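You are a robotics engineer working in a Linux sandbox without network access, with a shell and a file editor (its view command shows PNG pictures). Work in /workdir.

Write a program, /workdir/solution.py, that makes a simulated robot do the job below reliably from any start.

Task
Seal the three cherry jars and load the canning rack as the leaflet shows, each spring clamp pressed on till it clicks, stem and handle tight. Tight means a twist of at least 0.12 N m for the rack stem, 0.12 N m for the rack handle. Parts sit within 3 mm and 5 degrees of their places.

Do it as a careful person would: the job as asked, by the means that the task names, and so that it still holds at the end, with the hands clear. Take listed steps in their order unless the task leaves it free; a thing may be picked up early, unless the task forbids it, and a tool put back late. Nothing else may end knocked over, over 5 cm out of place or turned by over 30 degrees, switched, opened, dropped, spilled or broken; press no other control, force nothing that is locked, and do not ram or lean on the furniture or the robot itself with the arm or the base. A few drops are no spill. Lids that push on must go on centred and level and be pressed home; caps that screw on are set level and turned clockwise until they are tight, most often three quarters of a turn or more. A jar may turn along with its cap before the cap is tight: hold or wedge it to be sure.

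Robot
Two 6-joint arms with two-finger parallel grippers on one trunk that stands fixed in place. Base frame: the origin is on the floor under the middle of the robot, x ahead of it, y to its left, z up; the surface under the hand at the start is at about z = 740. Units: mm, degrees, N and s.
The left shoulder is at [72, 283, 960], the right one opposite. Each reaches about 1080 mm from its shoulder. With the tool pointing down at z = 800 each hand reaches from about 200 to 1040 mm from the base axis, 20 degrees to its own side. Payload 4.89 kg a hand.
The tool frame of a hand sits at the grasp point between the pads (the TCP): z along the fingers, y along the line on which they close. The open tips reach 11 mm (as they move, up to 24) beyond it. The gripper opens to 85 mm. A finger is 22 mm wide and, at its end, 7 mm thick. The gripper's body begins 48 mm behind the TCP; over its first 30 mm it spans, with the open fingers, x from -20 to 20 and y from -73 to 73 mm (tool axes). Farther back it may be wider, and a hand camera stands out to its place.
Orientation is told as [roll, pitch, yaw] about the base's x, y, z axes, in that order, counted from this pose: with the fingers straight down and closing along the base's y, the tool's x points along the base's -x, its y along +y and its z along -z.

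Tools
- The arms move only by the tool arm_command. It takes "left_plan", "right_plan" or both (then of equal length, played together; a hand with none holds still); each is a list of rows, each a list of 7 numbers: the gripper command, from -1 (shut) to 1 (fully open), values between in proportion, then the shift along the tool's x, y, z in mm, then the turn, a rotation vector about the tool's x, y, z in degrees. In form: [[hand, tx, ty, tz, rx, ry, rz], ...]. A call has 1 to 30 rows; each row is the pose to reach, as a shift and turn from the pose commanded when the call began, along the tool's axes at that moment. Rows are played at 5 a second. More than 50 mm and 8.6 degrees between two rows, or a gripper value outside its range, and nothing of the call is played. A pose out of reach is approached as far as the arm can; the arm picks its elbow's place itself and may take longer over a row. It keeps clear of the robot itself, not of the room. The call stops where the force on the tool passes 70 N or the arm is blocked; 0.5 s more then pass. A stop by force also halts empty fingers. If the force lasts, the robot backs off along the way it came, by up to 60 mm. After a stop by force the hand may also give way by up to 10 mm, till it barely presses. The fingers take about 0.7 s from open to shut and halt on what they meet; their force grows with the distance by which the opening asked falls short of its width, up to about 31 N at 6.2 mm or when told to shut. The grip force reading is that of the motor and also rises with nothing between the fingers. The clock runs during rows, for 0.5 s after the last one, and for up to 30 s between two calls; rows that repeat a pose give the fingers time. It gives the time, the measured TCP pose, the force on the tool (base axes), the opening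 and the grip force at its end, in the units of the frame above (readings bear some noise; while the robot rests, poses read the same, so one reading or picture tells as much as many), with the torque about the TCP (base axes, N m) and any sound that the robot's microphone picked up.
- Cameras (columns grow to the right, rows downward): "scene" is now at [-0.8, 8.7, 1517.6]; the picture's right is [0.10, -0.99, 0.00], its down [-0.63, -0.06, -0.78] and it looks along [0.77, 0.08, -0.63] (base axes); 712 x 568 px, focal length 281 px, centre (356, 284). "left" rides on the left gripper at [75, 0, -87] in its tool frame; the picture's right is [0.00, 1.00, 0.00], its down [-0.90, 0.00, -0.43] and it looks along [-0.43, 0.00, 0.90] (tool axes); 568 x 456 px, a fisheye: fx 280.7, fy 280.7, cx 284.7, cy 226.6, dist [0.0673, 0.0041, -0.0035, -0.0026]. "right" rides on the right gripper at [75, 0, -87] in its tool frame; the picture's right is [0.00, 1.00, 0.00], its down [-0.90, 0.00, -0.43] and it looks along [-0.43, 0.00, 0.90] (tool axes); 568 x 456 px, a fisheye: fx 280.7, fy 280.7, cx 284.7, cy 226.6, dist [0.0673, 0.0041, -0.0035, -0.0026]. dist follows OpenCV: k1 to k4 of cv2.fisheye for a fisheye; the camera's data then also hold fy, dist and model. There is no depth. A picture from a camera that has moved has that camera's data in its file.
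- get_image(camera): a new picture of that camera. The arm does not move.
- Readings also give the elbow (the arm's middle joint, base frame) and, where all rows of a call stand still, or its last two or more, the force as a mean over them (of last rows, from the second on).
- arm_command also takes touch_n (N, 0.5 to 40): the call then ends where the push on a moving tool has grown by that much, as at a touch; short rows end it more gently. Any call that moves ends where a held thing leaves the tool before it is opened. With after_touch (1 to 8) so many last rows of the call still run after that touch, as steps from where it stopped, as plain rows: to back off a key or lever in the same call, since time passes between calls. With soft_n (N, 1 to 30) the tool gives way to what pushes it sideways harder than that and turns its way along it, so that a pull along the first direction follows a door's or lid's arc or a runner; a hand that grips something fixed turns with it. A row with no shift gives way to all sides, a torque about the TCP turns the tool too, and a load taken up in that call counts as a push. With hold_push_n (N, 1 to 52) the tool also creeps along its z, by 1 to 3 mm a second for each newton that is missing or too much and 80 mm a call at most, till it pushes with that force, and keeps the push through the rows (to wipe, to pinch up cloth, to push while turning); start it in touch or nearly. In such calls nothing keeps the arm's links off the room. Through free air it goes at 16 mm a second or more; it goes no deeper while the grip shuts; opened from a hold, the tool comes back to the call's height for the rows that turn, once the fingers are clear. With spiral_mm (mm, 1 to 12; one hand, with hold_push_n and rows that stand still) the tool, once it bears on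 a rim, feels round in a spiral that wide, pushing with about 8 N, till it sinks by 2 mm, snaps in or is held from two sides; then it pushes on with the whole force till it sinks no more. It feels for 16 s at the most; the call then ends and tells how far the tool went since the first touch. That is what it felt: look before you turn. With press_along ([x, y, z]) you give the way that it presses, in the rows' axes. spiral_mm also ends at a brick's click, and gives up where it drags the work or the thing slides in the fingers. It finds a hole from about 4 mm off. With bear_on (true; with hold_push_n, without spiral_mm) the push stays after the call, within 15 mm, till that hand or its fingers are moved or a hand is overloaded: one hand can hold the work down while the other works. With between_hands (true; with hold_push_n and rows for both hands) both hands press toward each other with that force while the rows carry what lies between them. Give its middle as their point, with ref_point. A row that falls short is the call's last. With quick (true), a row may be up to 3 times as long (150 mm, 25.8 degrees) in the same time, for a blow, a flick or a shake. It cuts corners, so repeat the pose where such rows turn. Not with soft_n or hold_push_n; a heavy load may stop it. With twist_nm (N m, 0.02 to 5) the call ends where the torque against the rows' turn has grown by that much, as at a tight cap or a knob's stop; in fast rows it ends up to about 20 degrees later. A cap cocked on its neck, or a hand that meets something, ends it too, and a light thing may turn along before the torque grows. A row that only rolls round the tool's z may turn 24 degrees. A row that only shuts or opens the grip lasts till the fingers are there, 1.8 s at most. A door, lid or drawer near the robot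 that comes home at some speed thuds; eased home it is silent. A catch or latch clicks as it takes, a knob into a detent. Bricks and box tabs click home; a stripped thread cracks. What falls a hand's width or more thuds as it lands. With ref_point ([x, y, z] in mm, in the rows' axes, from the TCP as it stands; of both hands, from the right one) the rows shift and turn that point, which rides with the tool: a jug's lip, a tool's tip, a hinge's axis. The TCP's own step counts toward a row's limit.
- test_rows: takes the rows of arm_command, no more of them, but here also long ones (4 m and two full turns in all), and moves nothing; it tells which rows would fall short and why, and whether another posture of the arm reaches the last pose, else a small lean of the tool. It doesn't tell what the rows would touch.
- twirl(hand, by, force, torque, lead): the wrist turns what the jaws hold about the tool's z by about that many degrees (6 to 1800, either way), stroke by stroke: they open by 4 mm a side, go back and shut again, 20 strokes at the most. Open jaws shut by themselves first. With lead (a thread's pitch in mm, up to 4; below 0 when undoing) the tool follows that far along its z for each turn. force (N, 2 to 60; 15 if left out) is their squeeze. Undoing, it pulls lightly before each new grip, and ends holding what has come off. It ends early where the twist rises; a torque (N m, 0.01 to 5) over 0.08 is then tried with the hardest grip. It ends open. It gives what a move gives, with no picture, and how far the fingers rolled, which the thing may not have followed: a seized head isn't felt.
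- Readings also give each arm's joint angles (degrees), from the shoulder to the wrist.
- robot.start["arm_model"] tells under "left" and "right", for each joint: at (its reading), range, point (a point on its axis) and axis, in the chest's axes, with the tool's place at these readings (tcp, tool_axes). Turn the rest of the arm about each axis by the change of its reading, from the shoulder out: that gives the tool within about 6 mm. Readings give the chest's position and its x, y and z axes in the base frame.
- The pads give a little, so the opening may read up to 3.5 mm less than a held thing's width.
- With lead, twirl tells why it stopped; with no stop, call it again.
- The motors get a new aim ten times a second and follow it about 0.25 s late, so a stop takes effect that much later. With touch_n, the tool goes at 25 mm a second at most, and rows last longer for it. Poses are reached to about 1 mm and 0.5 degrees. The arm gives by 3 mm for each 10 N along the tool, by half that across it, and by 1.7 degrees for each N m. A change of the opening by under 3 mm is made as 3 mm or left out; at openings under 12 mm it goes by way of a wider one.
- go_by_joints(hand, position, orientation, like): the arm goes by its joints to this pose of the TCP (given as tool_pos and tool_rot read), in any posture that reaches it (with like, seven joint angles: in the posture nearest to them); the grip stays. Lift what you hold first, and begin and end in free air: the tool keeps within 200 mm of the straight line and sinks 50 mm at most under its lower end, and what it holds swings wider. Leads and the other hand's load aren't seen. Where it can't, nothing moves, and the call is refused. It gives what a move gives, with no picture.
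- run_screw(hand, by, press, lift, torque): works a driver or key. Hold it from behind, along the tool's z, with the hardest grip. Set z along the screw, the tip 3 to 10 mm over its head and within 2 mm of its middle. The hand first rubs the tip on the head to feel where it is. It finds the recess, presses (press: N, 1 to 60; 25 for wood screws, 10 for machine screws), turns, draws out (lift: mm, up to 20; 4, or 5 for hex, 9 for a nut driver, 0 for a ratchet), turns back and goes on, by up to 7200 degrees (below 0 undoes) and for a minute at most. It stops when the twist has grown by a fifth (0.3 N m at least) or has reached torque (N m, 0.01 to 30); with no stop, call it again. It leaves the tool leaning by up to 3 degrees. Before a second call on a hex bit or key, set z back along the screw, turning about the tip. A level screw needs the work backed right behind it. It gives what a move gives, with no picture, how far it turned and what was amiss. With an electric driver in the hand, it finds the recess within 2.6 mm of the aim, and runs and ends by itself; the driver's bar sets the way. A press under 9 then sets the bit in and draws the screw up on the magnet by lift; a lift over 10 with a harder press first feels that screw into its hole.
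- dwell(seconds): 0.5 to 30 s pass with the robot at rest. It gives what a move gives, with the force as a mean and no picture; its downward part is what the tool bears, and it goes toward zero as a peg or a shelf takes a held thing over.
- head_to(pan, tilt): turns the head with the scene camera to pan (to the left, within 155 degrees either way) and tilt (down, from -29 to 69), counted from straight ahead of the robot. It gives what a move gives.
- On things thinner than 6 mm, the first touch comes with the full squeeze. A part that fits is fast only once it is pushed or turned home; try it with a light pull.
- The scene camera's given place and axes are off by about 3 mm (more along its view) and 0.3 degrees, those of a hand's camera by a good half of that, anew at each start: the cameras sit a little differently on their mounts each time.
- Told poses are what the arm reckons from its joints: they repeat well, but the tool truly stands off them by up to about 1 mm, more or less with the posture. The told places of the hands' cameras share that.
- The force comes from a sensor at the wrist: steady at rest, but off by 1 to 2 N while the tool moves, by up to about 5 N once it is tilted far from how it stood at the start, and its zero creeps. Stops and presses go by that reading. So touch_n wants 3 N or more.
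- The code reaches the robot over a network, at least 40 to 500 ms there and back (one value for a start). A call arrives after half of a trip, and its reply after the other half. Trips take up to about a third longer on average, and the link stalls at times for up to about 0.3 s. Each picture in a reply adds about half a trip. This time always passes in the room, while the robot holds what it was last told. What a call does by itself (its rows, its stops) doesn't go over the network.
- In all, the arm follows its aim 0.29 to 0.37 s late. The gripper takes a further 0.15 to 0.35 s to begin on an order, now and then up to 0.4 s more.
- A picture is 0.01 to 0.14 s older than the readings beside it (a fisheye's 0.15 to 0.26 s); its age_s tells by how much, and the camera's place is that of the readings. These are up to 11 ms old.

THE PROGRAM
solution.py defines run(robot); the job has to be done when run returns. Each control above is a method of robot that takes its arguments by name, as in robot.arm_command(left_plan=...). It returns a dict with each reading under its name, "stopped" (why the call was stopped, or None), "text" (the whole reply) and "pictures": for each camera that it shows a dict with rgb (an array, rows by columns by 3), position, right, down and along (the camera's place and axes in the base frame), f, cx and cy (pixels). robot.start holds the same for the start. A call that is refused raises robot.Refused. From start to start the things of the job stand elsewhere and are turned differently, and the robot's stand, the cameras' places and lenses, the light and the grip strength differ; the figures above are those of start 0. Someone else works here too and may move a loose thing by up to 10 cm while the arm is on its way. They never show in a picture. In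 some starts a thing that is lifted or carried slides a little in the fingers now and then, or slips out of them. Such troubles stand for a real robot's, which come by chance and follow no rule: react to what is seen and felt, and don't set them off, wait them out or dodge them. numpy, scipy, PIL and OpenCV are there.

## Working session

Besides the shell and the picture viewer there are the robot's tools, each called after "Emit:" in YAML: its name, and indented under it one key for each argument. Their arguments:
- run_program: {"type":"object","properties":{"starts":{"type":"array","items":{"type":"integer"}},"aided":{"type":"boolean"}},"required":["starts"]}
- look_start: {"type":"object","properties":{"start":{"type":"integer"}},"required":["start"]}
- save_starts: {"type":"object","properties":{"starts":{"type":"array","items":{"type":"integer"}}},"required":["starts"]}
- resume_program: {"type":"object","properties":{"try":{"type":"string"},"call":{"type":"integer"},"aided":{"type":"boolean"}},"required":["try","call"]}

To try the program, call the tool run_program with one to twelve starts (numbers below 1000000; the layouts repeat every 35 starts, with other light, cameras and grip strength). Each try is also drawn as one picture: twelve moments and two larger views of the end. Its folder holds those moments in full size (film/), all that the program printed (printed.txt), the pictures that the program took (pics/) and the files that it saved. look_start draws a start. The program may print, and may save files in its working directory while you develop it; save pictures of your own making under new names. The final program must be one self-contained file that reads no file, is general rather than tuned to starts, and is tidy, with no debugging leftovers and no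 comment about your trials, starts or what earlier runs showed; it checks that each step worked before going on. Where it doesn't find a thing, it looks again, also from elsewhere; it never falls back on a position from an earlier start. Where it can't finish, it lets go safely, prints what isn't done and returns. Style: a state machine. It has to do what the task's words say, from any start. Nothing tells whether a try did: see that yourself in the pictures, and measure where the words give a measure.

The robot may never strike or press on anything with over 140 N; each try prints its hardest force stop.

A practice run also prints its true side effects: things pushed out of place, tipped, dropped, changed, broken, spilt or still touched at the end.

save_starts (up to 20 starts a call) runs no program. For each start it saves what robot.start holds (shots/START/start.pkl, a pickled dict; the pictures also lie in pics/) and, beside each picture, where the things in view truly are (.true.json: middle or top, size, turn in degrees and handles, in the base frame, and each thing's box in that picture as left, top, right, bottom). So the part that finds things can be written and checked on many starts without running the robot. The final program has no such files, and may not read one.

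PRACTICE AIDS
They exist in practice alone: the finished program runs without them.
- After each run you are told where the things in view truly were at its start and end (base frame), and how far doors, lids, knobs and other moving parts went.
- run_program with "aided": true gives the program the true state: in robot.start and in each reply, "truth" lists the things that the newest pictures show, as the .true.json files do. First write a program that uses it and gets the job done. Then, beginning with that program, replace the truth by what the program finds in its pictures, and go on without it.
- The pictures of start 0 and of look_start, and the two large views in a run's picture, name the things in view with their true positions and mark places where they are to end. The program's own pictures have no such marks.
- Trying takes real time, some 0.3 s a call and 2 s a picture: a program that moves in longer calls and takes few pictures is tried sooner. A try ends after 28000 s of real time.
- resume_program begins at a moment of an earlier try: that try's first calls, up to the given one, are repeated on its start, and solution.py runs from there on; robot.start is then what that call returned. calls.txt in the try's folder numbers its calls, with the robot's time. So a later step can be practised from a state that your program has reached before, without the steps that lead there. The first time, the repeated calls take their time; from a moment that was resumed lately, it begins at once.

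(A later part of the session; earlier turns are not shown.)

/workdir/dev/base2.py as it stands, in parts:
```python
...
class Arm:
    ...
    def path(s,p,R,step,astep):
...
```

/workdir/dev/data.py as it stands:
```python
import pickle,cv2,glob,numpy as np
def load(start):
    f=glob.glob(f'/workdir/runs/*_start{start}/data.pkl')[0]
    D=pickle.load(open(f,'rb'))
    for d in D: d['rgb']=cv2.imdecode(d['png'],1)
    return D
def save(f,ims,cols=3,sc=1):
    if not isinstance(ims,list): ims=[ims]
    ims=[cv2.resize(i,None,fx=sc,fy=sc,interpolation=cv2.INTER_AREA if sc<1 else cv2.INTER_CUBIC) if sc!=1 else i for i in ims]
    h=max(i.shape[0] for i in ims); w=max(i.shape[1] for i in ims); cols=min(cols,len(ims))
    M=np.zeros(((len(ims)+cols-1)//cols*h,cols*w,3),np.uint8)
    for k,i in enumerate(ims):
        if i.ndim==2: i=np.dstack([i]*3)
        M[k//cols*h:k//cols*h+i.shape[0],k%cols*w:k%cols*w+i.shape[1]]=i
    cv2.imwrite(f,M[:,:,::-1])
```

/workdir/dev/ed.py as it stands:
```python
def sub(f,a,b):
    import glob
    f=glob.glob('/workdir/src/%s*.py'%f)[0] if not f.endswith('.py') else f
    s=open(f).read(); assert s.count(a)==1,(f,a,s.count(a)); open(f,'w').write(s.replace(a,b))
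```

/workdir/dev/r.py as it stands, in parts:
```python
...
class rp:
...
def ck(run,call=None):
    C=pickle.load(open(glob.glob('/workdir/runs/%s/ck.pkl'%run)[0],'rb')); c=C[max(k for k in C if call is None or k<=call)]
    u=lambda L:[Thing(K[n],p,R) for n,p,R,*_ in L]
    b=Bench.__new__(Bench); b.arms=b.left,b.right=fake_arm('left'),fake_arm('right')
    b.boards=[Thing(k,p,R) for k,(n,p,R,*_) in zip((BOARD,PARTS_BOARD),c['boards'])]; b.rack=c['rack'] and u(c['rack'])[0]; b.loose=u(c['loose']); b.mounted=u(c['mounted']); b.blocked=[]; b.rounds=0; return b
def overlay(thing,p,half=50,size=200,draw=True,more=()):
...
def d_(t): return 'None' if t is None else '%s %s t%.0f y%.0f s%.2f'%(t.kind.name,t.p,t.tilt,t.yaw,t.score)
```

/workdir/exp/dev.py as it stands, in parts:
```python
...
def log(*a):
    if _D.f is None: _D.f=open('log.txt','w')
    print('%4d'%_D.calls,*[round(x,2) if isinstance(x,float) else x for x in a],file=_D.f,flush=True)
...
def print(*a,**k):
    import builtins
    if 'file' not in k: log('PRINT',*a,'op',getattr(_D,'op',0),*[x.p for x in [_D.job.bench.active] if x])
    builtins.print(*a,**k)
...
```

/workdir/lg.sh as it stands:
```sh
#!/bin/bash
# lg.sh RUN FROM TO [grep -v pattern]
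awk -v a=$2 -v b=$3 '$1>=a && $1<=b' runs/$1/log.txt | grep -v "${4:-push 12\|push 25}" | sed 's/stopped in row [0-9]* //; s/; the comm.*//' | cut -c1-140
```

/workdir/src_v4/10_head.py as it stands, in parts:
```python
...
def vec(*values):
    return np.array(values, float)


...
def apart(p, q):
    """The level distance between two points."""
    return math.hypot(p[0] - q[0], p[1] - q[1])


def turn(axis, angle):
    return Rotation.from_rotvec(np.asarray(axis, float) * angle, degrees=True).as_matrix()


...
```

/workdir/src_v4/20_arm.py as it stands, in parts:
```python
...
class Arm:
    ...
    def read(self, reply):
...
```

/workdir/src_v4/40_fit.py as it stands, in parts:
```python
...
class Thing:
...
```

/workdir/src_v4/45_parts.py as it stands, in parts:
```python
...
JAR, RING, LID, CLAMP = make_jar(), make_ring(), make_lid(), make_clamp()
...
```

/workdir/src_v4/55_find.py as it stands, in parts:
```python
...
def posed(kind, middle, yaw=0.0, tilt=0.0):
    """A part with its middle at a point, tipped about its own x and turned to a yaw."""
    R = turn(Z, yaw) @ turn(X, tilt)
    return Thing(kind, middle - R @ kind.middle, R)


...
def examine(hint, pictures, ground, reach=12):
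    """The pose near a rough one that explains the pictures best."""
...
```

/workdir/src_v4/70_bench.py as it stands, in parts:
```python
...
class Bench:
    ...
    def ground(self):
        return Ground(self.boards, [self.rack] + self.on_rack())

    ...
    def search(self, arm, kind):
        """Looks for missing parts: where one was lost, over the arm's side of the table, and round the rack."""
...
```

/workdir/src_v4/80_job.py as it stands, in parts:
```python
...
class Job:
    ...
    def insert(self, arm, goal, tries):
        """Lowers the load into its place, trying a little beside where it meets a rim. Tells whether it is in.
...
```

```bash
cd /workdir; for s in 96 97 98 99 100 101; do echo "== $s"; grep 'DROP\|PRINT\|doorstep\|locate with\|FAILED\|BAD\|find #[2-9][0-9]\|find #[1-9][0-9][0-9]\|END' runs/029_start$s/log.txt | cut -c1-170; done
```

```text
== 96
  53 PRINT While setting the rack within reach: the fingers met something beside the rack. op 0 [789.5 134.2 789.8]
 113 DROP stem [704.4  50.3 812.3] t1 y-38 s0.00 r 179 rack [553.7 147.9]
 114 PRINT While setting the stem on the rack: dropped stem. op 20.0 [703.9  50.2 889.4]
 124 find #40-43 stem 1 47@756,69,744
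 148  locate with load
 329 PRINT While seating the jars: the jar slipped out of the fingers. op 54.5 [869.7 549.9 864.3]
 340 find #72-75 jar 1 60@877,549,783
 569 DROP lid [609.9 149.4 832.3] t0 y-44 s0.00 r 56 rack [553.5 148.7]
 570 PRINT While putting the lids on: dropped lid. op 55.7 [610.  149.5 854.5]
 578  review #120 ring BAD seated 0.14 [-0.3 -1.  -0.1] free 0.16 [-0.1 -1.  -0.9] t2 dyaw 1 rack [553.5 148.6] -119
 578 PRINT A ring has been knocked out of its place. op 55.7 [626.  171.2 907.4]
 589 find #121-124 ring 1 
 618 find #125-134 ring 1 
 632 find #135-140 ring 1 
 636 PRINT While laying the rings on: no ring is to be found. op 55.7 [599.1 148.7 868.5]
 666 find #145-154 ring 1 34@605,154,818
 683 find #157-162 ring 1 
 685 PRINT While laying the rings on: no ring is to be found. op 55.7 [598.8 149.3 867.7]
 714 find #167-176 ring 1 
 728 find #177-182 ring 1 
 730 PRINT While laying the rings on: no ring is to be found. op 55.7 [599.6 148.4 868. ]
 768 find #187-196 ring 1 
 782 find #197-202 ring 1 
 784 PRINT While laying the rings on: no ring is to be found. op 55.7 [599.  148.2 868.1]
 792 PRINT Not done: laying the rings on, putting the lids on, setting the clamps on, pressing the clamps home, putting the wheel on, setting the handle on, screwing the 
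 794 END t 1370 pics 207 cpu 228
== 97
 266 PRINT While seating the jars: the jar slipped out of the fingers. op 54.3 [620.5 306.6 835.2]
 277 find #54-57 jar 1 52@652,287,774
 295 PRINT While seating the jars: the jar slipped out of the fingers. op 55.6 [935.5 382.3 868. ]
 305 find #63-66 jar 1 52@961,403,782
 435  doorstep NOT seen #93
 435  locate with load
 438 PRINT While laying the rings on: the ring slipped out of the fingers. op 9.7 [675.4  50.8 876.6]
 455 find #98-101 ring 1 64@691,60,754
 465 PRINT While laying the rings on: there is no room to take the ring. op 9.7 [716.7 107.1 825.2]
 483 find #109-112 ring 1 64@691,60,754
 493 PRINT While laying the rings on: there is no room to take the ring. op 9.7 [717.2 106.7 824.6]
 510 find #120-123 ring 1 60@691,60,754
 552 PRINT While laying the rings on: there is no room to take the ring. op 10.0 [717.5 106.8 825.7]
 570 find #138-141 ring 1 62@691,60,754
 580 PRINT While laying the rings on: there is no room to take the ring. op 10.0 [716.9 106.6 825.7]
 598 find #149-152 ring 1 59@691,60,754
 608 PRINT While laying the rings on: there is no room to take the ring. op 10.0 [717.5 106.7 825.3]
 625 find #160-163 ring 1 61@691,60,754
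 635 PRINT While laying the rings on: there is no room to take the ring. op 10.0 [717.1 106.5 825.2]
 644 PRINT Not done: laying the rings on, putting the lids on, setting the clamps on, pressing the clamps home, putting the wheel on, setting the handle on, screwing the 
 646 END t 974 pics 171 cpu 111
== 98
 104 DROP stem [753.1 -43.7 810.7] t0 y-39 s0.00 r 180 rack [603.8  57.2]
 105 PRINT While setting the stem on the rack: dropped stem. op 19.8 [753.2 -43.2 889. ]
 115 find #38-41 stem 1 47@922,30,750
 142 PRINT While setting the stem on the rack: the stem slipped out of the fingers. op 23.0 [784.4  46.6 870.1]
 152 find #47-50 stem 1 63@863,-1,750
 179  locate with load
 299 DROP jar [578.7 235.8 780.5] t0 y-14 s0.00 r 180 rack [604.5  57.5]
 300 PRINT While seating the jars: dropped jar. op 55.7 [579.1 235.9 846.2]
 310 find #67-70 jar 1 47@577,236,774
 616 DROP lid [694.9 213.  778.4] t0 y92 s0.00 r 180 rack [604.4  57.9]
 617 PRINT While putting the lids on: dropped lid. op 56.0 [694.6 213.4 800. ]
 636 find #125-128 lid 1 73@697,221,753
 791 DROP clamp [ 565.8 -257.4  795.6] t90 y170 s0.00 r 295 rack [604.2  56.1]
 792 PRINT While setting the clamps on: dropped clamp. op 62.4 [ 568.5 -244.3  811.3]
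 809 find #160-163 clamp 1 66@581,-244,761 35@825,-160,760 35@705,-158,760
 827 PRINT While setting the clamps on: the fingers did not close on the clamp. op 8.0 [ 801.1 -238.1  771.1]
 846 find #172-175 clamp 1 50@814,-198,755 34@921,-102,764 31@722,-159,753 30@665,-40,760
 865 find #180-183 clamp 1 36@535,-667,751 31@551,-546,752 31@449,-609,760 30@711,-540,759 30@686,-541,757
 888 PRINT While setting the clamps on: the fingers did not close on the clamp. op 0.0 [ 548.3 -562.4  774.5]
 906 find #195-198 clamp 1 38@624,-546,752 35@495,-545,747 34@477,-680,741 33@567,-546,752 33@674,-546,752
 976 PRINT While setting the clamps on: the fingers did not close on the clamp. op 0.0 [ 791.5 -232.   774.7]
 995 find #214-217 clamp 1 52@814,-198,755 35@668,-35,761 32@924,-102,764
1026 PRINT While setting the clamps on: the fingers did not close on the clamp. op 0.0 [ 617.9 -531.1  774. ]
1045 find #229-232 clamp 1 39@626,-551,760 38@537,-628,754 38@563,-635,752 36@651,-551,761 36@770,-546,752
1062 PRINT While setting the clamps on: the fingers did not close on the clamp. op 0.0 [ 791.5 -231.5  774.6]
1080 find #241-244 clamp 1 51@814,-198,755
1106 PRINT While setting the clamps on: the fingers did not close on the clamp. op 0.0 [ 619.5 -562.1  774.7]
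1115 PRINT Not done: setting the clamps on, pressing the clamps home, putting the wheel on, setting the handle on, screwing the handle tight, checking the loaded rack op 
1117 END t 1913 pics 256 cpu 207
== 99
 112 DROP stem [947.7 -28.8 816.7] t15 y21 s0.00 r 359 rack [648.4 161. ]
 113 PRINT While setting the stem on the rack: dropped stem. op 20.0 [939.  -45.7 894.4]
 123 find #38-41 stem 1 42@1059,-78,750
 149 find #44-53 stem 1 
 162 find #54-59 stem 1 51@959,-63,805
 168 PRINT While setting the stem on the rack: no stem is to be found. op 20.0 [693.4 158.9 869. ]
 190 find #63-72 stem 1 43@1057,-79,749 38@1018,-39,754
 212 find #77-82 stem 1 
 214 PRINT While setting the stem on the rack: no stem is to be found. op 20.0 [643.2 115.1 867.4]
 236 find #84-93 stem 1 
 249 find #94-99 stem 1 36@959,-58,806
 255 PRINT While setting the stem on the rack: no stem is to be found. op 20.0 [667.7 119.3 866.8]
 256 PRINT Not done: setting the stem on the rack, screwing the stem tight, seating the jars, laying the rings on, putting the lids on, setting the clamps on, pressing th
 258 END t 496 pics 103 cpu 126
== 100
 112 DROP stem [749.4 -44.4 803.9] t0 y-37 s0.00 r 180 rack [600.8  57.6]
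 113 PRINT While setting the stem on the rack: dropped stem. op 20.1 [749.9 -43.3 881.7]
 123 find #39-42 stem 1 49@797,13,750
 254 PRINT While seating the jars: the jar slipped out of the fingers. op 55.1 [574.  235.  849.5]
 264 find #57-60 jar 1 47@557,332,774
 285 DROP jar [728.9 285.9 799.7] t0 y-20 s0.00 r 262 rack [601.3  57.7]
 286 PRINT While seating the jars: dropped jar. op 55.8 [728.7 286.1 865.3]
 296 find #66-69 jar 1 44@813,432,782
 345 PRINT While seating the jars: the jar slipped out of the fingers. op 55.8 [572.9 159.9 863.6]
 355 find #78-81 jar 1 57@567,223,774
 665 DROP lid [823.  208.7 778.3] t0 y155 s0.00 r 268 rack [601.6  58.1]
 666 PRINT While putting the lids on: dropped lid. op 56.1 [823.  209.  800.2]
 683 find #146-149 lid 1 47@845,210,751
 747 find #161-164 clamp 1 31@600,-34,753
 773 find #167-176 clamp 1 31@636,59,774
 793 find #179-184 clamp 1 33@760,-159,760
 820 PRINT While setting the clamps on: the fingers did not close on the clamp. op 0.0 [ 666.7 -105.3  771.7]
 839 find #193-196 clamp 2 43@699,-81,751 33@572,15,759
 872 find #201-210 clamp 1 40@956,-162,755
 901 DROP clamp [ 565.9 -185.4  744.5] t0 y-130 s0.00 r 245 rack [600.5  57.4]
 902 PRINT While setting the clamps on: dropped clamp. op 61.2 [ 579.1 -196.1  771.6]
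 920 find #219-222 clamp 1 47@564,-185,760
 939 DROP clamp [ 892.5 -353.2  793.3] t90 y-170 s0.00 r 485 rack [600.1  57.5]
 940 PRINT While setting the clamps on: dropped clamp. op 61.2 [ 888.  -327.   809.7]
 957 find #231-234 clamp 1 35@887,-332,754
1156 DROP wheel [ 654.4 -113.8  787.7] t0 y132 s0.00 r 180 rack [600.4  57.4]
1157 PRINT While putting the wheel on: dropped wheel. op 23.5 [ 654.5 -114.1  816.8]
1167 find #265-268 wheel 1 70@658,-143,761
1259 DROP handle [599.8  57.9 878. ] t0 y21 s0.00 r 1 rack [600.5  57.4]
1260 PRINT While setting the handle on: dropped handle. op 40.1 [599.5  57.8 914.2]
1277 find #287-290 handle 1 51@618,30,853
1319 PRINT While setting the handle on: the handle slipped out of the fingers. op 38.4 [ 578.4 -121.1  806.8]
1338 find #301-304 handle 1 75@633,-171,750
1528 END t 2438 pics 324 cpu 298
== 101
 104 DROP stem [751.  -42.1 813.1] t0 y-38 s0.00 r 180 rack [602.1  59.7]
 105 PRINT While setting the stem on the rack: dropped stem. op 19.9 [750.9 -41.9 891.6]
 115 find #38-41 stem 1 73@869,-123,805
 256 DROP jar [695.  214.4 798.5] t0 y-28 s0.00 r 179 rack [604.6  59.2]
 257 PRINT While seating the jars: dropped jar. op 55.2 [694.8 214.3 863.3]
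 267 find #61-64 jar 1 51@705,166,767
 528 DROP lid [575.1 105.9 838.6] t0 y47 s0.00 r 55 rack [604.2  59.4]
 529 PRINT While putting the lids on: dropped lid. op 55.7 [575.  106.2 860.4]
 549 find #113-116 lid 1 67@658,149,750
 729 DROP clamp [ 515.5 -284.8  747.9] t90 y59 s0.00 r 361 rack [601.6  59.2]
 730 PRINT While setting the clamps on: dropped clamp. op 6.5 [ 538.6 -301.2  768.7]
 749 find #148-151 clamp 1 55@532,-295,747 37@758,-162,760 36@707,-161,760 34@668,-244,763 31@668,-269,764
 795 DROP clamp [572.4 104.9 843.2] t0 y-148 s0.00 r 54 rack [601.5  59. ]
 796 PRINT While setting the clamps on: dropped clamp. op 13.9 [573.2 105.2 891.6]
 815 find #164-167 clamp 1 41@705,-156,760 35@759,-157,760 33@672,266,756 32@673,238,760 32@653,62,753
 854 find #174-183 clamp 1 33@582,106,757 30@537,-4,766
 883 PRINT While setting the clamps on: the fingers did not close on the clamp. op 0.0 [525.5 -26.8 781.7]
 903 find #194-197 clamp 1 44@543,-1,817 37@760,-158,760 35@553,-20,762
 924 PRINT While setting the clamps on: there is no room to take the clamp. op 0.0 [570.2  29.4 853.6]
 932  review #208 lid BAD seated 0.51 [ 0.4 -0.6 -1.9] free 0.65 [0.1 1.6 4.1] t6 dyaw 3 rack [601.7  59. ] 122
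 932 PRINT A lid has been knocked out of its place. op 0.0 [628.3  53.7 907.5]
 996  confirm #214 lid BAD seated 0.51 [ 0.8 -1.3  1.1] free 0.72 [ 0.4 -1.5  5.6] t2 dyaw -7 rack [604.4  59.4] 122
 996 PRINT While putting the lids on: the lid does not sit right. op 55.7 [626.9 101.8 902. ]
1004  review #217 ring BAD seated 0.21 [-0.7 -1.1 -0.4] free 0.22 [-0.8 -0.8 -2.2] t3 dyaw 1 rack [604.4  59.4] 122
1004 PRINT A ring has been knocked out of its place. op 55.7 [681.1  31.  907.1]
1017 find #218-221 ring 1 
1044 find #222-231 ring 1 
1058 find #232-237 ring 1 
1060 PRINT While laying the rings on: no ring is to be found. op 55.7 [649.8  59.2 868.3]
1094 find #242-251 ring 1 
1108 find #252-257 ring 1 
1110 PRINT While laying the rings on: no ring is to be found. op 55.7 [650.6  60.5 867.4]
1139 find #262-271 ring 1 
1153 find #272-277 ring 1 
1157 PRINT While laying the rings on: no ring is to be found. op 55.7 [649.6  59.5 868. ]
1193 find #282-291 ring 1 
1207 find #292-297 ring 1 
1209 PRINT While laying the rings on: no ring is to be found. op 55.7 [649.8  59.4 867.8]
1217 PRINT Not done: laying the rings on, putting the lids on, setting the clamps on, pressing the clamps home, putting the wheel on, setting the handle on, screwing the 
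1219 END t 2216 pics 302 cpu 353
```

```bash
cd /workdir; ./lg.sh 029_start98 735 1000 'push \|probe' | cut -c1-150; echo; ./lg.sh 029_start97 415 470 'push \|probe'
```

```text
 738  seen #148 lid [925.1 267.6 748. ] t0 y-3 s0.81
 741  seen #149 lid [925.1 267.5 748. ] t0 y-4 s0.78
 741 GRASP lid hold 0 lean 0 cost 8 roll 89
 749  grasped op 56.0 err [ 0.2  0.7 30.9]
 754 INSERT #151 lid [659.3  58.8 815. ] t0 y-44 s0.00 jar [-0.6 -0.8]
 767   touch [658.9  59.2 814.9] short 4.9
 767  release lid [658.9  59.2 814.9] t0 y-43 s0.00 lean 0 F [0.5 0.8 1.5]
 773  confirm #153 lid OK seated 0.73 [-0.4  0.3 -0.1] free 0.73 [-0.4  0.3 -0.4] t1 dyaw 3 rack [604.1  57.8] 121
 773 == CLAMP t 1299
 781  seen #155 clamp [ 705.1 -121.9  754.6] t91 y-174 s0.60
 784  seen #156 clamp [ 704.3 -122.2  753.4] t95 y-176 s0.57
 784 GRASP clamp hold 1 lean 0 cost 36 roll 101
 789  grasped op 62.4 err [-0.4 -0.2 29.8]
 791 DROP clamp [ 565.8 -257.4  795.6] t90 y170 s0.00 r 295 rack [604.2  56.1]
 792 PRINT While setting the clamps on: dropped clamp. op 62.4 [ 568.5 -244.3  811.3]
 793 == REVIEW t 1340
 800  review #159 lid OK seated 0.71 [ 0.2 -1.  -0.1] free 0.72 [ 0.2 -1.  -0.5] t3 dyaw 3 rack [604.1  56. ] 121
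 800  review #159 lid OK seated 0.70 [0.5 0.6 0.3] free 0.72 [ 0.5  0.6 -1.5] t7 dyaw -1 rack [604.1  56. ] 121
 800  review #159 lid OK seated 0.69 [-0.7  0.5  0.2] free 0.69 [-0.9  0.6  0.6] t1 dyaw -2 rack [604.1  56. ] 121
 800 == CLAMP t 1349
 809 find #160-163 clamp 1 66@581,-244,761 35@825,-160,760 35@705,-158,760
 813  seen #165 clamp [ 581.8 -245.   740. ] t0 y123 s0.64
 819  seen #167 clamp [ 828.  -191.1  755. ] t90 y-29 s0.48
 822  seen #168 clamp [ 828.3 -191.1  755. ] t90 y-30 s0.49
 822 GRASP clamp hold 5 lean 55 cost 55 roll 121
 827   STOP (right hand): the held thing left the tool
 827 PRINT While setting the clamps on: the fingers did not close on the clamp. op 8.0 [ 801.1 -238.1  771.1]
 829 == REVIEW t 1401
 837  review #171 lid OK seated 0.67 [ 0.2 -0.9 -0.4] free 0.68 [ 0.3 -0.8 -0.9] t4 dyaw -0 rack [603.9  56. ] 121
 837  review #171 lid OK seated 0.65 [ 0.6  0.7 -0. ] free 0.65 [ 0.6  0.6 -1.1] t4 dyaw 2 rack [603.9  56. ] 121
 837  review #171 lid OK seated 0.70 [-0.7  0.6 -0.2] free 0.68 [-0.7  0.5 -0.4] t1 dyaw 1 rack [603.9  56. ] 121
 837 == CLAMP t 1411
 846 find #172-175 clamp 1 50@814,-198,755 34@921,-102,764 31@722,-159,753 30@665,-40,760
 850  seen #177 clamp [ 827.6 -182.4  755. ] t90 y-39 s0.59
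 856  seen #179 NOT clamp [ 569.8 -527.2  747.7] t25 y3 s0.38
 865 find #180-183 clamp 1 36@535,-667,751 31@551,-546,752 31@449,-609,760 30@711,-540,759 30@686,-541,757
 869  seen #185 NOT clamp [ 538.3 -663.6  772.2] t168 y11 s0.36
 873  seen #187 clamp [ 552.7 -546.9  773.5] t180 y0 s0.38
 875  seen #188 clamp [ 543.9 -546.8  773.5] t180 y-0 s0.40
 878  seen #189 NOT clamp [ 543.9 -546.8  773.5] t180 y-0 s0.40
 881  seen #190 clamp [ 548.3 -546.7  773.5] t180 y-0 s0.32
 884  seen #191 clamp [ 548.2 -546.6  773.5] t180 y-0 s0.35
 884 GRASP clamp hold 1 lean 45 cost 34 roll 34
 888 PRINT While setting the clamps on: the fingers did not close on the clamp. op 0.0 [ 548.3 -562.4  774.5]
 889 == REVIEW t 1509
 897  review #194 lid OK seated 0.69 [ 0.1 -0.7 -0. ] free 0.68 [ 0.3 -0.8 -0.2] t4 dyaw 4 rack [604.3  56.1] 121
 897  review #194 lid OK seated 0.65 [0.5 0.9 0.3] free 0.66 [ 0.4  0.7 -0.5] t3 dyaw -3 rack [604.3  56.1] 121
 897  review #194 lid OK seated 0.69 [-0.8  0.6  0.1] free 0.68 [-0.9  0.6 -0.3] t1 dyaw 1 rack [604.3  56.1] 121
 897 == CLAMP t 1520
 906 find #195-198 clamp 1 38@624,-546,752 35@495,-545,747 34@477,-680,741 33@567,-546,752 33@674,-546,752
 910  seen #200 clamp [ 616.2 -544.2  740. ] t0 y-0 s0.35
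 916  seen #202 clamp [ 581.7 -245.   740. ] t0 y123 s0.64
 919  seen #203 clamp [ 581.7 -245.1  740. ] t0 y123 s0.68
 919 GRASP clamp hold 0 lean 0 cost 8 roll 61
 927  grasped op 14.1 err [ 0.1  0.6 30.1]
 934 INSERT #205 clamp [576.2 102.7 804. ] t0 y-149 s0.00 jar [ 0.5 -0.5]
 947   touch [576.3 102.9 803.2] short 4.2
 947  release clamp [576.3 102.9 803.2] t0 y-149 s0.00 lean 1 F [-0.5  0.3  1. ]
 953  confirm #207 clamp OK seated 0.79 [-0.6 -1.3 -0.3] free 0.79 [-0.8 -1.4 -0.2] t0 dyaw -0 rack [604.2  56.1] 121
 953 == CLICK t 1615
 957   touch [576.2 102.8 858.2] short 5.4
 958   HEARD : snap
 959 == CLAMP t 1628
 967  seen #209 clamp [ 827.2 -182.4  755. ] t90 y-38 s0.61
 971  seen #210 clamp [ 827.3 -182.2  755. ] t90 y-38 s0.55
 971 GRASP clamp hold 5 lean 55 cost 91 roll 133
 976 PRINT While setting the clamps on: the fingers did not close on the clamp. op 0.0 [ 791.5 -232.   774.7]
 977 == REVIEW t 1660
 985  review #213 lid OK seated 0.72 [ 0.4  0.6 -0.1] free 0.72 [ 0.4  0.6 -0.7] t3 dyaw 4 rack [604.2  55.9] 121
 985  review #213 lid OK seated 0.69 [-0.7  0.6  0.1] free 0.70 [-0.8  0.6  0.1] t1 dyaw 0 rack [604.2  55.9] 121
 985 == CLAMP t 1671
 995 find #214-217 clamp 1 52@814,-198,755 35@668,-35,761 32@924,-102,764
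 999  seen #219 clamp [ 827.4 -182.3  755. ] t90 y-38 s0.58

 416  confirm #89 ring OK seated 0.72 [-0.1 -0.  -0.6] free 0.75 [-0.1 -0.  -1. ] t1 dyaw 0 rack [653.   10.8] 121
 416 == RINGS t 697
 424  seen #91 ring [875.4 305.6 756. ] t0 y180 s0.64
 427  seen #92 ring [875.1 305.6 756. ] t0 y-180 s0.63
 427 GRASP ring hold 0 lean 12 cost 18 roll 1
 432  grasped op 9.7 err [ 0.8 -0.6 29.5]
 435  doorstep NOT seen #93
 435  locate with load
 438   STOP (left hand): the held thing left the tool
 438 PRINT While laying the rings on: the ring slipped out of the fingers. op 9.7 [675.4  50.8 876.6]
 439 == REVIEW t 733
 446  review #97 ring OK seated 0.66 [-0.5 -0.  -0.4] free 0.66 [-0.5 -0.  -0.4] t0 dyaw 0 rack [653.   10.8] 121
 446 == RINGS t 740
 455 find #98-101 ring 1 64@691,60,754
 459  seen #103 ring [691.6  60.6 753.1] t13 y153 s0.69
 465  seen #105 ring [691.6  60.4 753.1] t13 y153 s0.66
 465 PRINT While laying the rings on: there is no room to take the ring. op 9.7 [716.7 107.1 825.2]
 466 == REVIEW t 764
```

```bash
cd /workdir/dev; cat > /tmp/v1.py <<'EOF'
import sys; sys.path.insert(0,'/workdir/dev')
exec(open('/workdir/dev/r.py').read())
P=rp('029_start98'); b=ck('029_start98',960)
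cl=Thing(CLAMP,vec(827.3,-182.2,755),turn(Z,-38)@turn(X,90))
t=examine(posed(CLAMP,vec(814,-198,755),-38,90),[P[209],P[210]],b.ground())
print(d_(t), t.R)
for n in (167,168,209,210): print([ (x['name'],x['centre'],x['yaw'],x.get('tilt')) for x in P[n].truth if 'clamp' in x['name']])
print(b.boards[1].p,b.boards[1].yaw)
ims=[overlay(t,P[n],70,330) for n in (167,209,210)]
Q=rp('029_start97')
ims+=[cv2.resize(Q[93].rgb,(411,330))[:,40:370]]
r=posed(RING,vec(691.6,60.5,754),153)
ims+=[overlay(r,Q[n],90,330,False) for n in (103,105)]
save('/workdir/v/a.png',ims,3)
EOF
python3 /tmp/v1.py
```

```text
clamp [ 827.3 -182.2  755. ] t90 y-38 s0.55 [[ 0.8 -0.  -0.6]
 [-0.6  0.  -0.8]
 [ 0.   1.   0. ]]
[('spring clamp', [582.0, -244.0, 758.0], 123.0, 0), ('spring clamp', [820.0, -206.0, 755.0], 150.0, 90), ('spring clamp', [927.0, -240.0, 755.0], 54.0, 90)]
[('spring clamp', [582.0, -244.0, 758.0], 123.0, 0), ('spring clamp', [820.0, -206.0, 755.0], 150.0, 90), ('spring clamp', [927.0, -240.0, 755.0], 54.0, 90)]
[('spring clamp', [575.0, 103.0, 820.0], -149.0, 0), ('spring clamp', [817.0, -195.0, 755.0], 142.0, 90), ('spring clamp', [928.0, -240.0, 755.0], 54.0, 90)]
[('spring clamp', [575.0, 103.0, 820.0], -149.0, 0), ('spring clamp', [817.0, -195.0, 755.0], 142.0, 90), ('spring clamp', [928.0, -240.0, 755.0], 54.0, 90)]
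[ 824.2 -236.5  739.5] 0.11093378038781421
```

View /workdir/v/a.png

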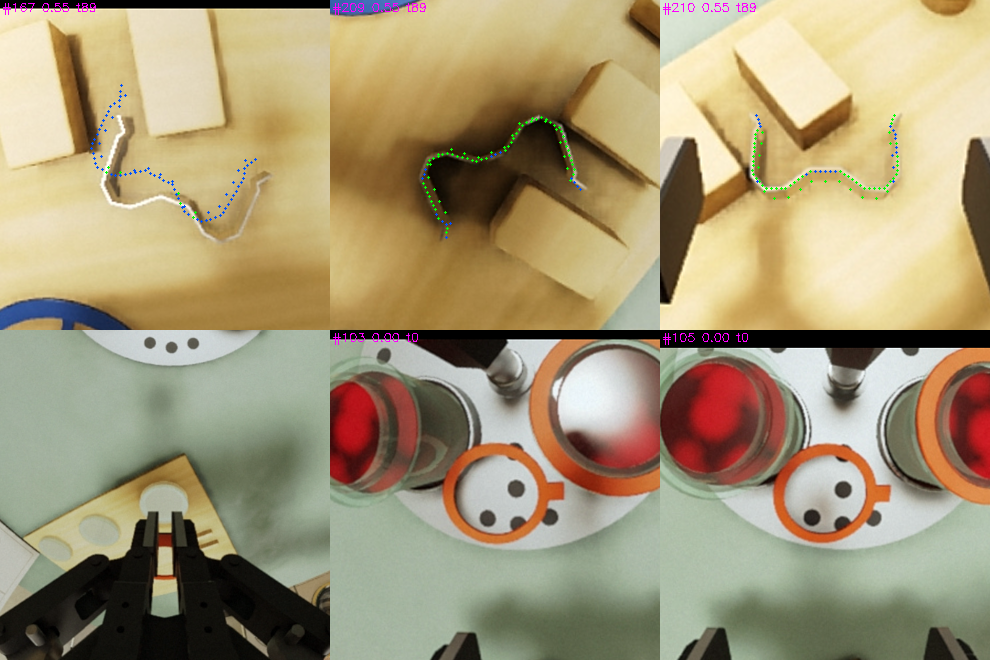

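```bash
cd /workdir; grep -H 'slipped out' runs/02[4-9]*/log.txt | sed 's/runs.//; s/.log.txt//; s/PRINT While.*: the//; s/slipped out of the fingers//' | cut -c1-90; echo; echo standing clamp scores; grep -h 'seen #[0-9]* clamp' runs/02[89]*/log.txt | awk '{t=$(NF-2); sub("t","",t); s=$NF; sub("s","",s); k=(t<30?"up":(t>150?"down":"lying")); a[k]=a[k]" "s} END{for(k in a) print k, a[k]}' | while read k r; do echo $k $(echo $r | tr ' ' '\n' | sort -n | tr '\n' ' '); done
```

```text
024_start16: 301  wheel .
024_start25: 206  ring .
026_start72: 114  stem .
026_start73:  56  rack .
026_start73: 786  clamp .
026_start75: 510  lid .
026_start77: 387  ring .
026_start78: 308  ring .
026_start79:  55  rack .
026_start79: 756  clamp .
026_start80: 789  wheel .
027_start82: 194  jar . op 54.4 [707.8 478.  945.1]
027_start88: 677  lid . op 56.1 [940.5 312.8 784.9]
027_start88: 783  clamp . op 13.9 [598.7  98.1 926.9]
027_start89:  56  rack . op 5.6 [607.2  61.  813.3]
027_start89: 522  ring . op 8.7 [647.7  57.7 870.3]
027_start89: 780  clamp . op 62.0 [704.8 -95.3 800.5]
027_start89: 966  clamp . op 36.9 [ 595.2 -251.7  813.2]
028_start92:  61  rack . op 7.4 [593.5 154.  800.4]
029_start100: 254  jar . op 55.1 [574.  235.  849.5]
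029_start100: 345  jar . op 55.8 [572.9 159.9 863.6]
029_start100:1319  handle . op 38.4 [ 578.4 -121.1  806.8]
029_start96: 329  jar . op 54.5 [869.7 549.9 864.3]
029_start97: 266  jar . op 54.3 [620.5 306.6 835.2]
029_start97: 295  jar . op 55.6 [935.5 382.3 868. ]
029_start97: 438  ring . op 9.7 [675.4  50.8 876.6]
029_start98: 142  stem . op 23.0 [784.4  46.6 870.1]

standing clamp scores
down 0.32 0.36 0.36 0.38 0.38 0.39 0.40 0.42 0.43 0.44 0.44 0.44 0.45 0.46 0.46 0.46 0.46 0.46 0.47 0.48 0.48 0.48 0.48 0.48 0.49 0.49 0.49 0.49 0.50 0.50 0.50 0.50 0.50 0.51 0.51 0.51 0.51 0.52 0.52 0.52 0.52 0.53 0.53 0.53 0.53 0.54 0.54 0.54 0.55 0.55 0.57 0.58 0.59 0.59 0.60 0.61 0.61 0.62 0.63 0.64 0.66
up 0.29 0.29 0.30 0.30 0.31 0.32 0.33 0.34 0.35 0.35 0.35 0.35 0.36 0.38 0.38 0.39 0.40 0.41 0.44 0.46 0.48 0.49 0.52 0.53 0.58 0.58 0.59 0.59 0.60 0.62 0.63 0.64 0.64 0.64 0.64 0.64 0.65 0.65 0.68 0.68
```

```bash
cd /workdir; ./lg.sh 029_start99 95 260 'push \|probe' | cut -c1-150; cat exp/x_skip.py; cat dev/t28.py | head -40
```

```text
  96  seen #36 stem [963.4 -60.6 748. ] t0 y-1 s0.51
  99  seen #37 stem [963.3 -60.5 748. ] t0 y59 s0.58
  99 GRASP stem hold 0 lean 20 cost 18 roll -165
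 110  grasped op 20.0 err [-1.   0.1 30.4]
 112 DROP stem [947.7 -28.8 816.7] t15 y21 s0.00 r 359 rack [648.4 161. ]
 113 PRINT While setting the stem on the rack: dropped stem. op 20.0 [939.  -45.7 894.4]
 114 == STEM t 229
 123 find #38-41 stem 1 42@1059,-78,750
 127  seen #43 NOT stem [1100.5 -119.7  750.4] t90 y-135 s0.43
 149 find #44-53 stem 1 
 162 find #54-59 stem 1 51@959,-63,805
 166  seen #61 NOT stem [959.  -63.5 748. ] t0 y-1 s0.51
 168 PRINT While setting the stem on the rack: no stem is to be found. op 20.0 [693.4 158.9 869. ]
 169 == STEM t 331
 190 find #63-72 stem 1 43@1057,-79,749 38@1018,-39,754
 195  seen #74 NOT stem [1098.4 -120.2  744.3] t84 y-134 s0.44
 199  seen #76 NOT stem [1047.6  -89.6  750.9] t86 y-150 s0.38
 212 find #77-82 stem 1 
 214 PRINT While setting the stem on the rack: no stem is to be found. op 20.0 [643.2 115.1 867.4]
 215 == STEM t 415
 236 find #84-93 stem 1 
 249 find #94-99 stem 1 36@959,-58,806
 253  seen #101 NOT stem [959.  -58.9 748. ] t0 y-2 s0.36
 255 PRINT While setting the stem on the rack: no stem is to be found. op 20.0 [667.7 119.3 866.8]
 256 PRINT Not done: setting the stem on the rack, screwing the stem tight, seating the jars, laying the rings on, putting the lids on, sett
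 258 END t 496 pics 103 cpu 126

def _ringtest(self):
    b=self.bench; arm=b.left
    if self.failures[self.step]>2: return State.WHEEL
    goals=[Thing(RING,at_height(b.rack.place(SEATS[0]),813),b.rack.R)]
    for k in range(3):
        b.fetch(arm,RING,goals,21,0)
        b.look(arm,b.spare_place(arm))
        b.put_aside(arm,Z)
        b.loose=[t for t in b.loose if t.kind is not RING or t is b.loose[-1]]
    return State.WHEEL
Job.seat_jar=_ringtest
exec(open('r.py').read())
U=[];D=[]
for d in sorted(glob.glob('/workdir/runs/02[678]_*')):
    run=os.path.basename(d); R=rp(run); nu=0
    for n,e in enumerate(R.D):
        if e['held']: continue
        for t in e['truth'] or []:
            if 'lid' in t['name'] and (t['tilt']<4 or t['tilt']>176) and t['centre'][2]<760:
                c=vec(*t['centre']); eye=vec(*e['data']['position'])
                if np.linalg.norm(eye-c)<215 and angle_between(eye-c,Z)<25:
                    if t['tilt']<4:
                        nu+=1
                        if nu%4: continue
                    P=R[n]
                    if not P.shows(P.project(c+circle(30,0,12))).all(): continue
                    l=fit(posed(LID,c),[P],(3,3,.3,.1,.1,.1),4)
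                    prof=[np.median(P.colours(P.project(l.place(circle(r,10.5,48)))[None])[0].mean(1)) for r in (17,19,24,25.5)]
                    f=(np.mean(prof[2:])-np.mean(prof[:2]))/np.mean(prof)
                    (U if t['tilt']<4 else D).append((f,run,n,overlay(l,P,40,150,False)))
U.sort(key=lambda x:x[0]); D.sort(key=lambda x:x[0])
print(len(U),np.round([100*u[0] for u in U]).astype(int)); print([(round(100*u[0]),u[1][2:],u[2]) for u in D])
save('/workdir/v/a.png',[u[3] for u in U[:4]+U[len(U)//2:len(U)//2+4]+U[-8:]+D[:16]],8)
```

```bash
cd /workdir/dev; cat > t31.py <<'EOF'
import re
exec(open('r.py').read())
from collections import defaultdict
A=defaultdict(list)
for d in sorted(glob.glob('/workdir/runs/02[6-9]_*')):
    run=os.path.basename(d); R=rp(run)
    for l in open(d+'/log.txt'):
        m=re.search(r'seen #(\d+) clamp \[(.*?)\] t(\d+) y(-?\d+) s([\d.]+)',l)
        if not m: continue
        n=int(m[1]); p=vec(*map(float,m[2].split())); t=int(m[3]); y=int(m[4]); s=float(m[5])
        T=[x for x in R.D[n]['truth'] or [] if 'clamp' in x['name']]
        x=min(T,key=lambda x:apart(x['centre'],p)) if T else None
        k=lambda t:'up' if t<35 else 'down' if t>145 else 'lying'
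        real=x is not None and apart(x['centre'],p)<28
        A[(run[:3]>='029',k(t),k(x['tilt']) if real else 'phantom')].append((s,run[2:].replace('_start','/'),n))
for k,v in sorted(A.items()):
    v.sort(); print(k,len(v),[x[0] for x in v] if len(v)<45 else [x[0] for x in v[:12]], v[-2:] if k[1]!=k[2] else v[:2])
EOF
python3 t31.py
```

```text
(False, 'lying', 'lying') 163 [0.32, 0.32, 0.36, 0.37, 0.37, 0.38, 0.39, 0.39, 0.39, 0.4, 0.4, 0.42] [(0.32, '6/81', 107), (0.32, '8/91', 164)]
(False, 'lying', 'phantom') 3 [0.34, 0.37, 0.42] [(0.37, '7/88', 294), (0.42, '7/88', 250)]
(False, 'up', 'phantom') 17 [0.29, 0.31, 0.4, 0.4, 0.44, 0.47, 0.49, 0.5, 0.5, 0.52, 0.52, 0.52, 0.53, 0.54, 0.55, 0.56, 0.56] [(0.56, '7/85', 378), (0.56, '7/85', 434)]
(False, 'up', 'up') 100 [0.49, 0.49, 0.52, 0.53, 0.53, 0.53, 0.54, 0.54, 0.57, 0.57, 0.58, 0.58] [(0.49, '7/88', 327), (0.49, '7/88', 346)]
(True, 'down', 'phantom') 15 [0.29, 0.3, 0.3, 0.32, 0.33, 0.34, 0.35, 0.35, 0.35, 0.36, 0.38, 0.38, 0.39, 0.4, 0.41] [(0.4, '9/98', 188), (0.41, '9/98', 234)]
(True, 'lying', 'lying') 29 [0.36, 0.38, 0.39, 0.44, 0.44, 0.45, 0.46, 0.47, 0.48, 0.48, 0.48, 0.49, 0.49, 0.5, 0.5, 0.5, 0.5, 0.51, 0.52, 0.52, 0.54, 0.54, 0.55, 0.57, 0.58, 0.59, 0.59, 0.6, 0.61] [(0.36, '9/100', 227), (0.38, '9/100', 212)]
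(True, 'up', 'phantom') 3 [0.35, 0.44, 0.46] [(0.44, '9/98', 221), (0.46, '9/98', 248)]
(True, 'up', 'up') 12 [0.49, 0.53, 0.58, 0.59, 0.59, 0.6, 0.62, 0.64, 0.64, 0.64, 0.68, 0.68] [(0.49, '9/100', 238), (0.53, '9/100', 239)]
```

```bash
cd /workdir; grep -n 'least_score\|\.score' src/*.py | cut -c1-190; cat dev/e5.py | head -12
```

```text
src/40_fit.py:129:    least_score: float = 0.3
src/40_fit.py:145:        return Thing(self.kind, self.middle + shift + spin @ (self.p - self.middle), spin @ self.R, self.score)
src/40_fit.py:231:    thing.score = agreement(thing, pictures)
src/55_find.py:72:    if len(boards) < 2 or min(board.score for board in boards) < 0.2:
src/55_find.py:234:    return rested if rested.score > 0.8 * free.score else free
src/55_find.py:251:    return thing.score
src/55_find.py:281:        sure = [thing for thing in found if thing.score > kind.least_score + 0.15]
src/55_find.py:284:            if thing.score > 0.9 * kind.least_score and allowed(thing.middle):
src/70_bench.py:151:            self.loose += [thing for thing in found[:count] if thing.score > kind.least_score]
src/70_bench.py:174:                if seen is None or seen.score < kind.least_score:
src/70_bench.py:229:        if agreement(seen, pictures[-1:]) < 0.85 * thing.kind.least_score:
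src/80_job.py:348:        if max(seen.score, seated.score) < 0.85 * part.kind.least_score:
src/80_job.py:350:        elif anew or turned or shifted_off and seen.score > 1.15 * seated.score:
from ed import sub
def cut(f,a,b,new):
    import glob
    f=glob.glob('/workdir/src/%s*.py'%f)[0]; s=open(f).read(); assert s.count(a)==1,a
    i=s.index(a); j=s.index(b,i); open(f,'w').write(s[:i]+new+s[j:])
# ---- lids hide red and orange
sub('40','''    least_score: float = 0.3
''','''    least_score: float = 0.3
    pale: np.ndarray = None     # points at which neither red nor orange can show
''')
sub('40','''            count += len(offsets)
    return float(total / count)
```

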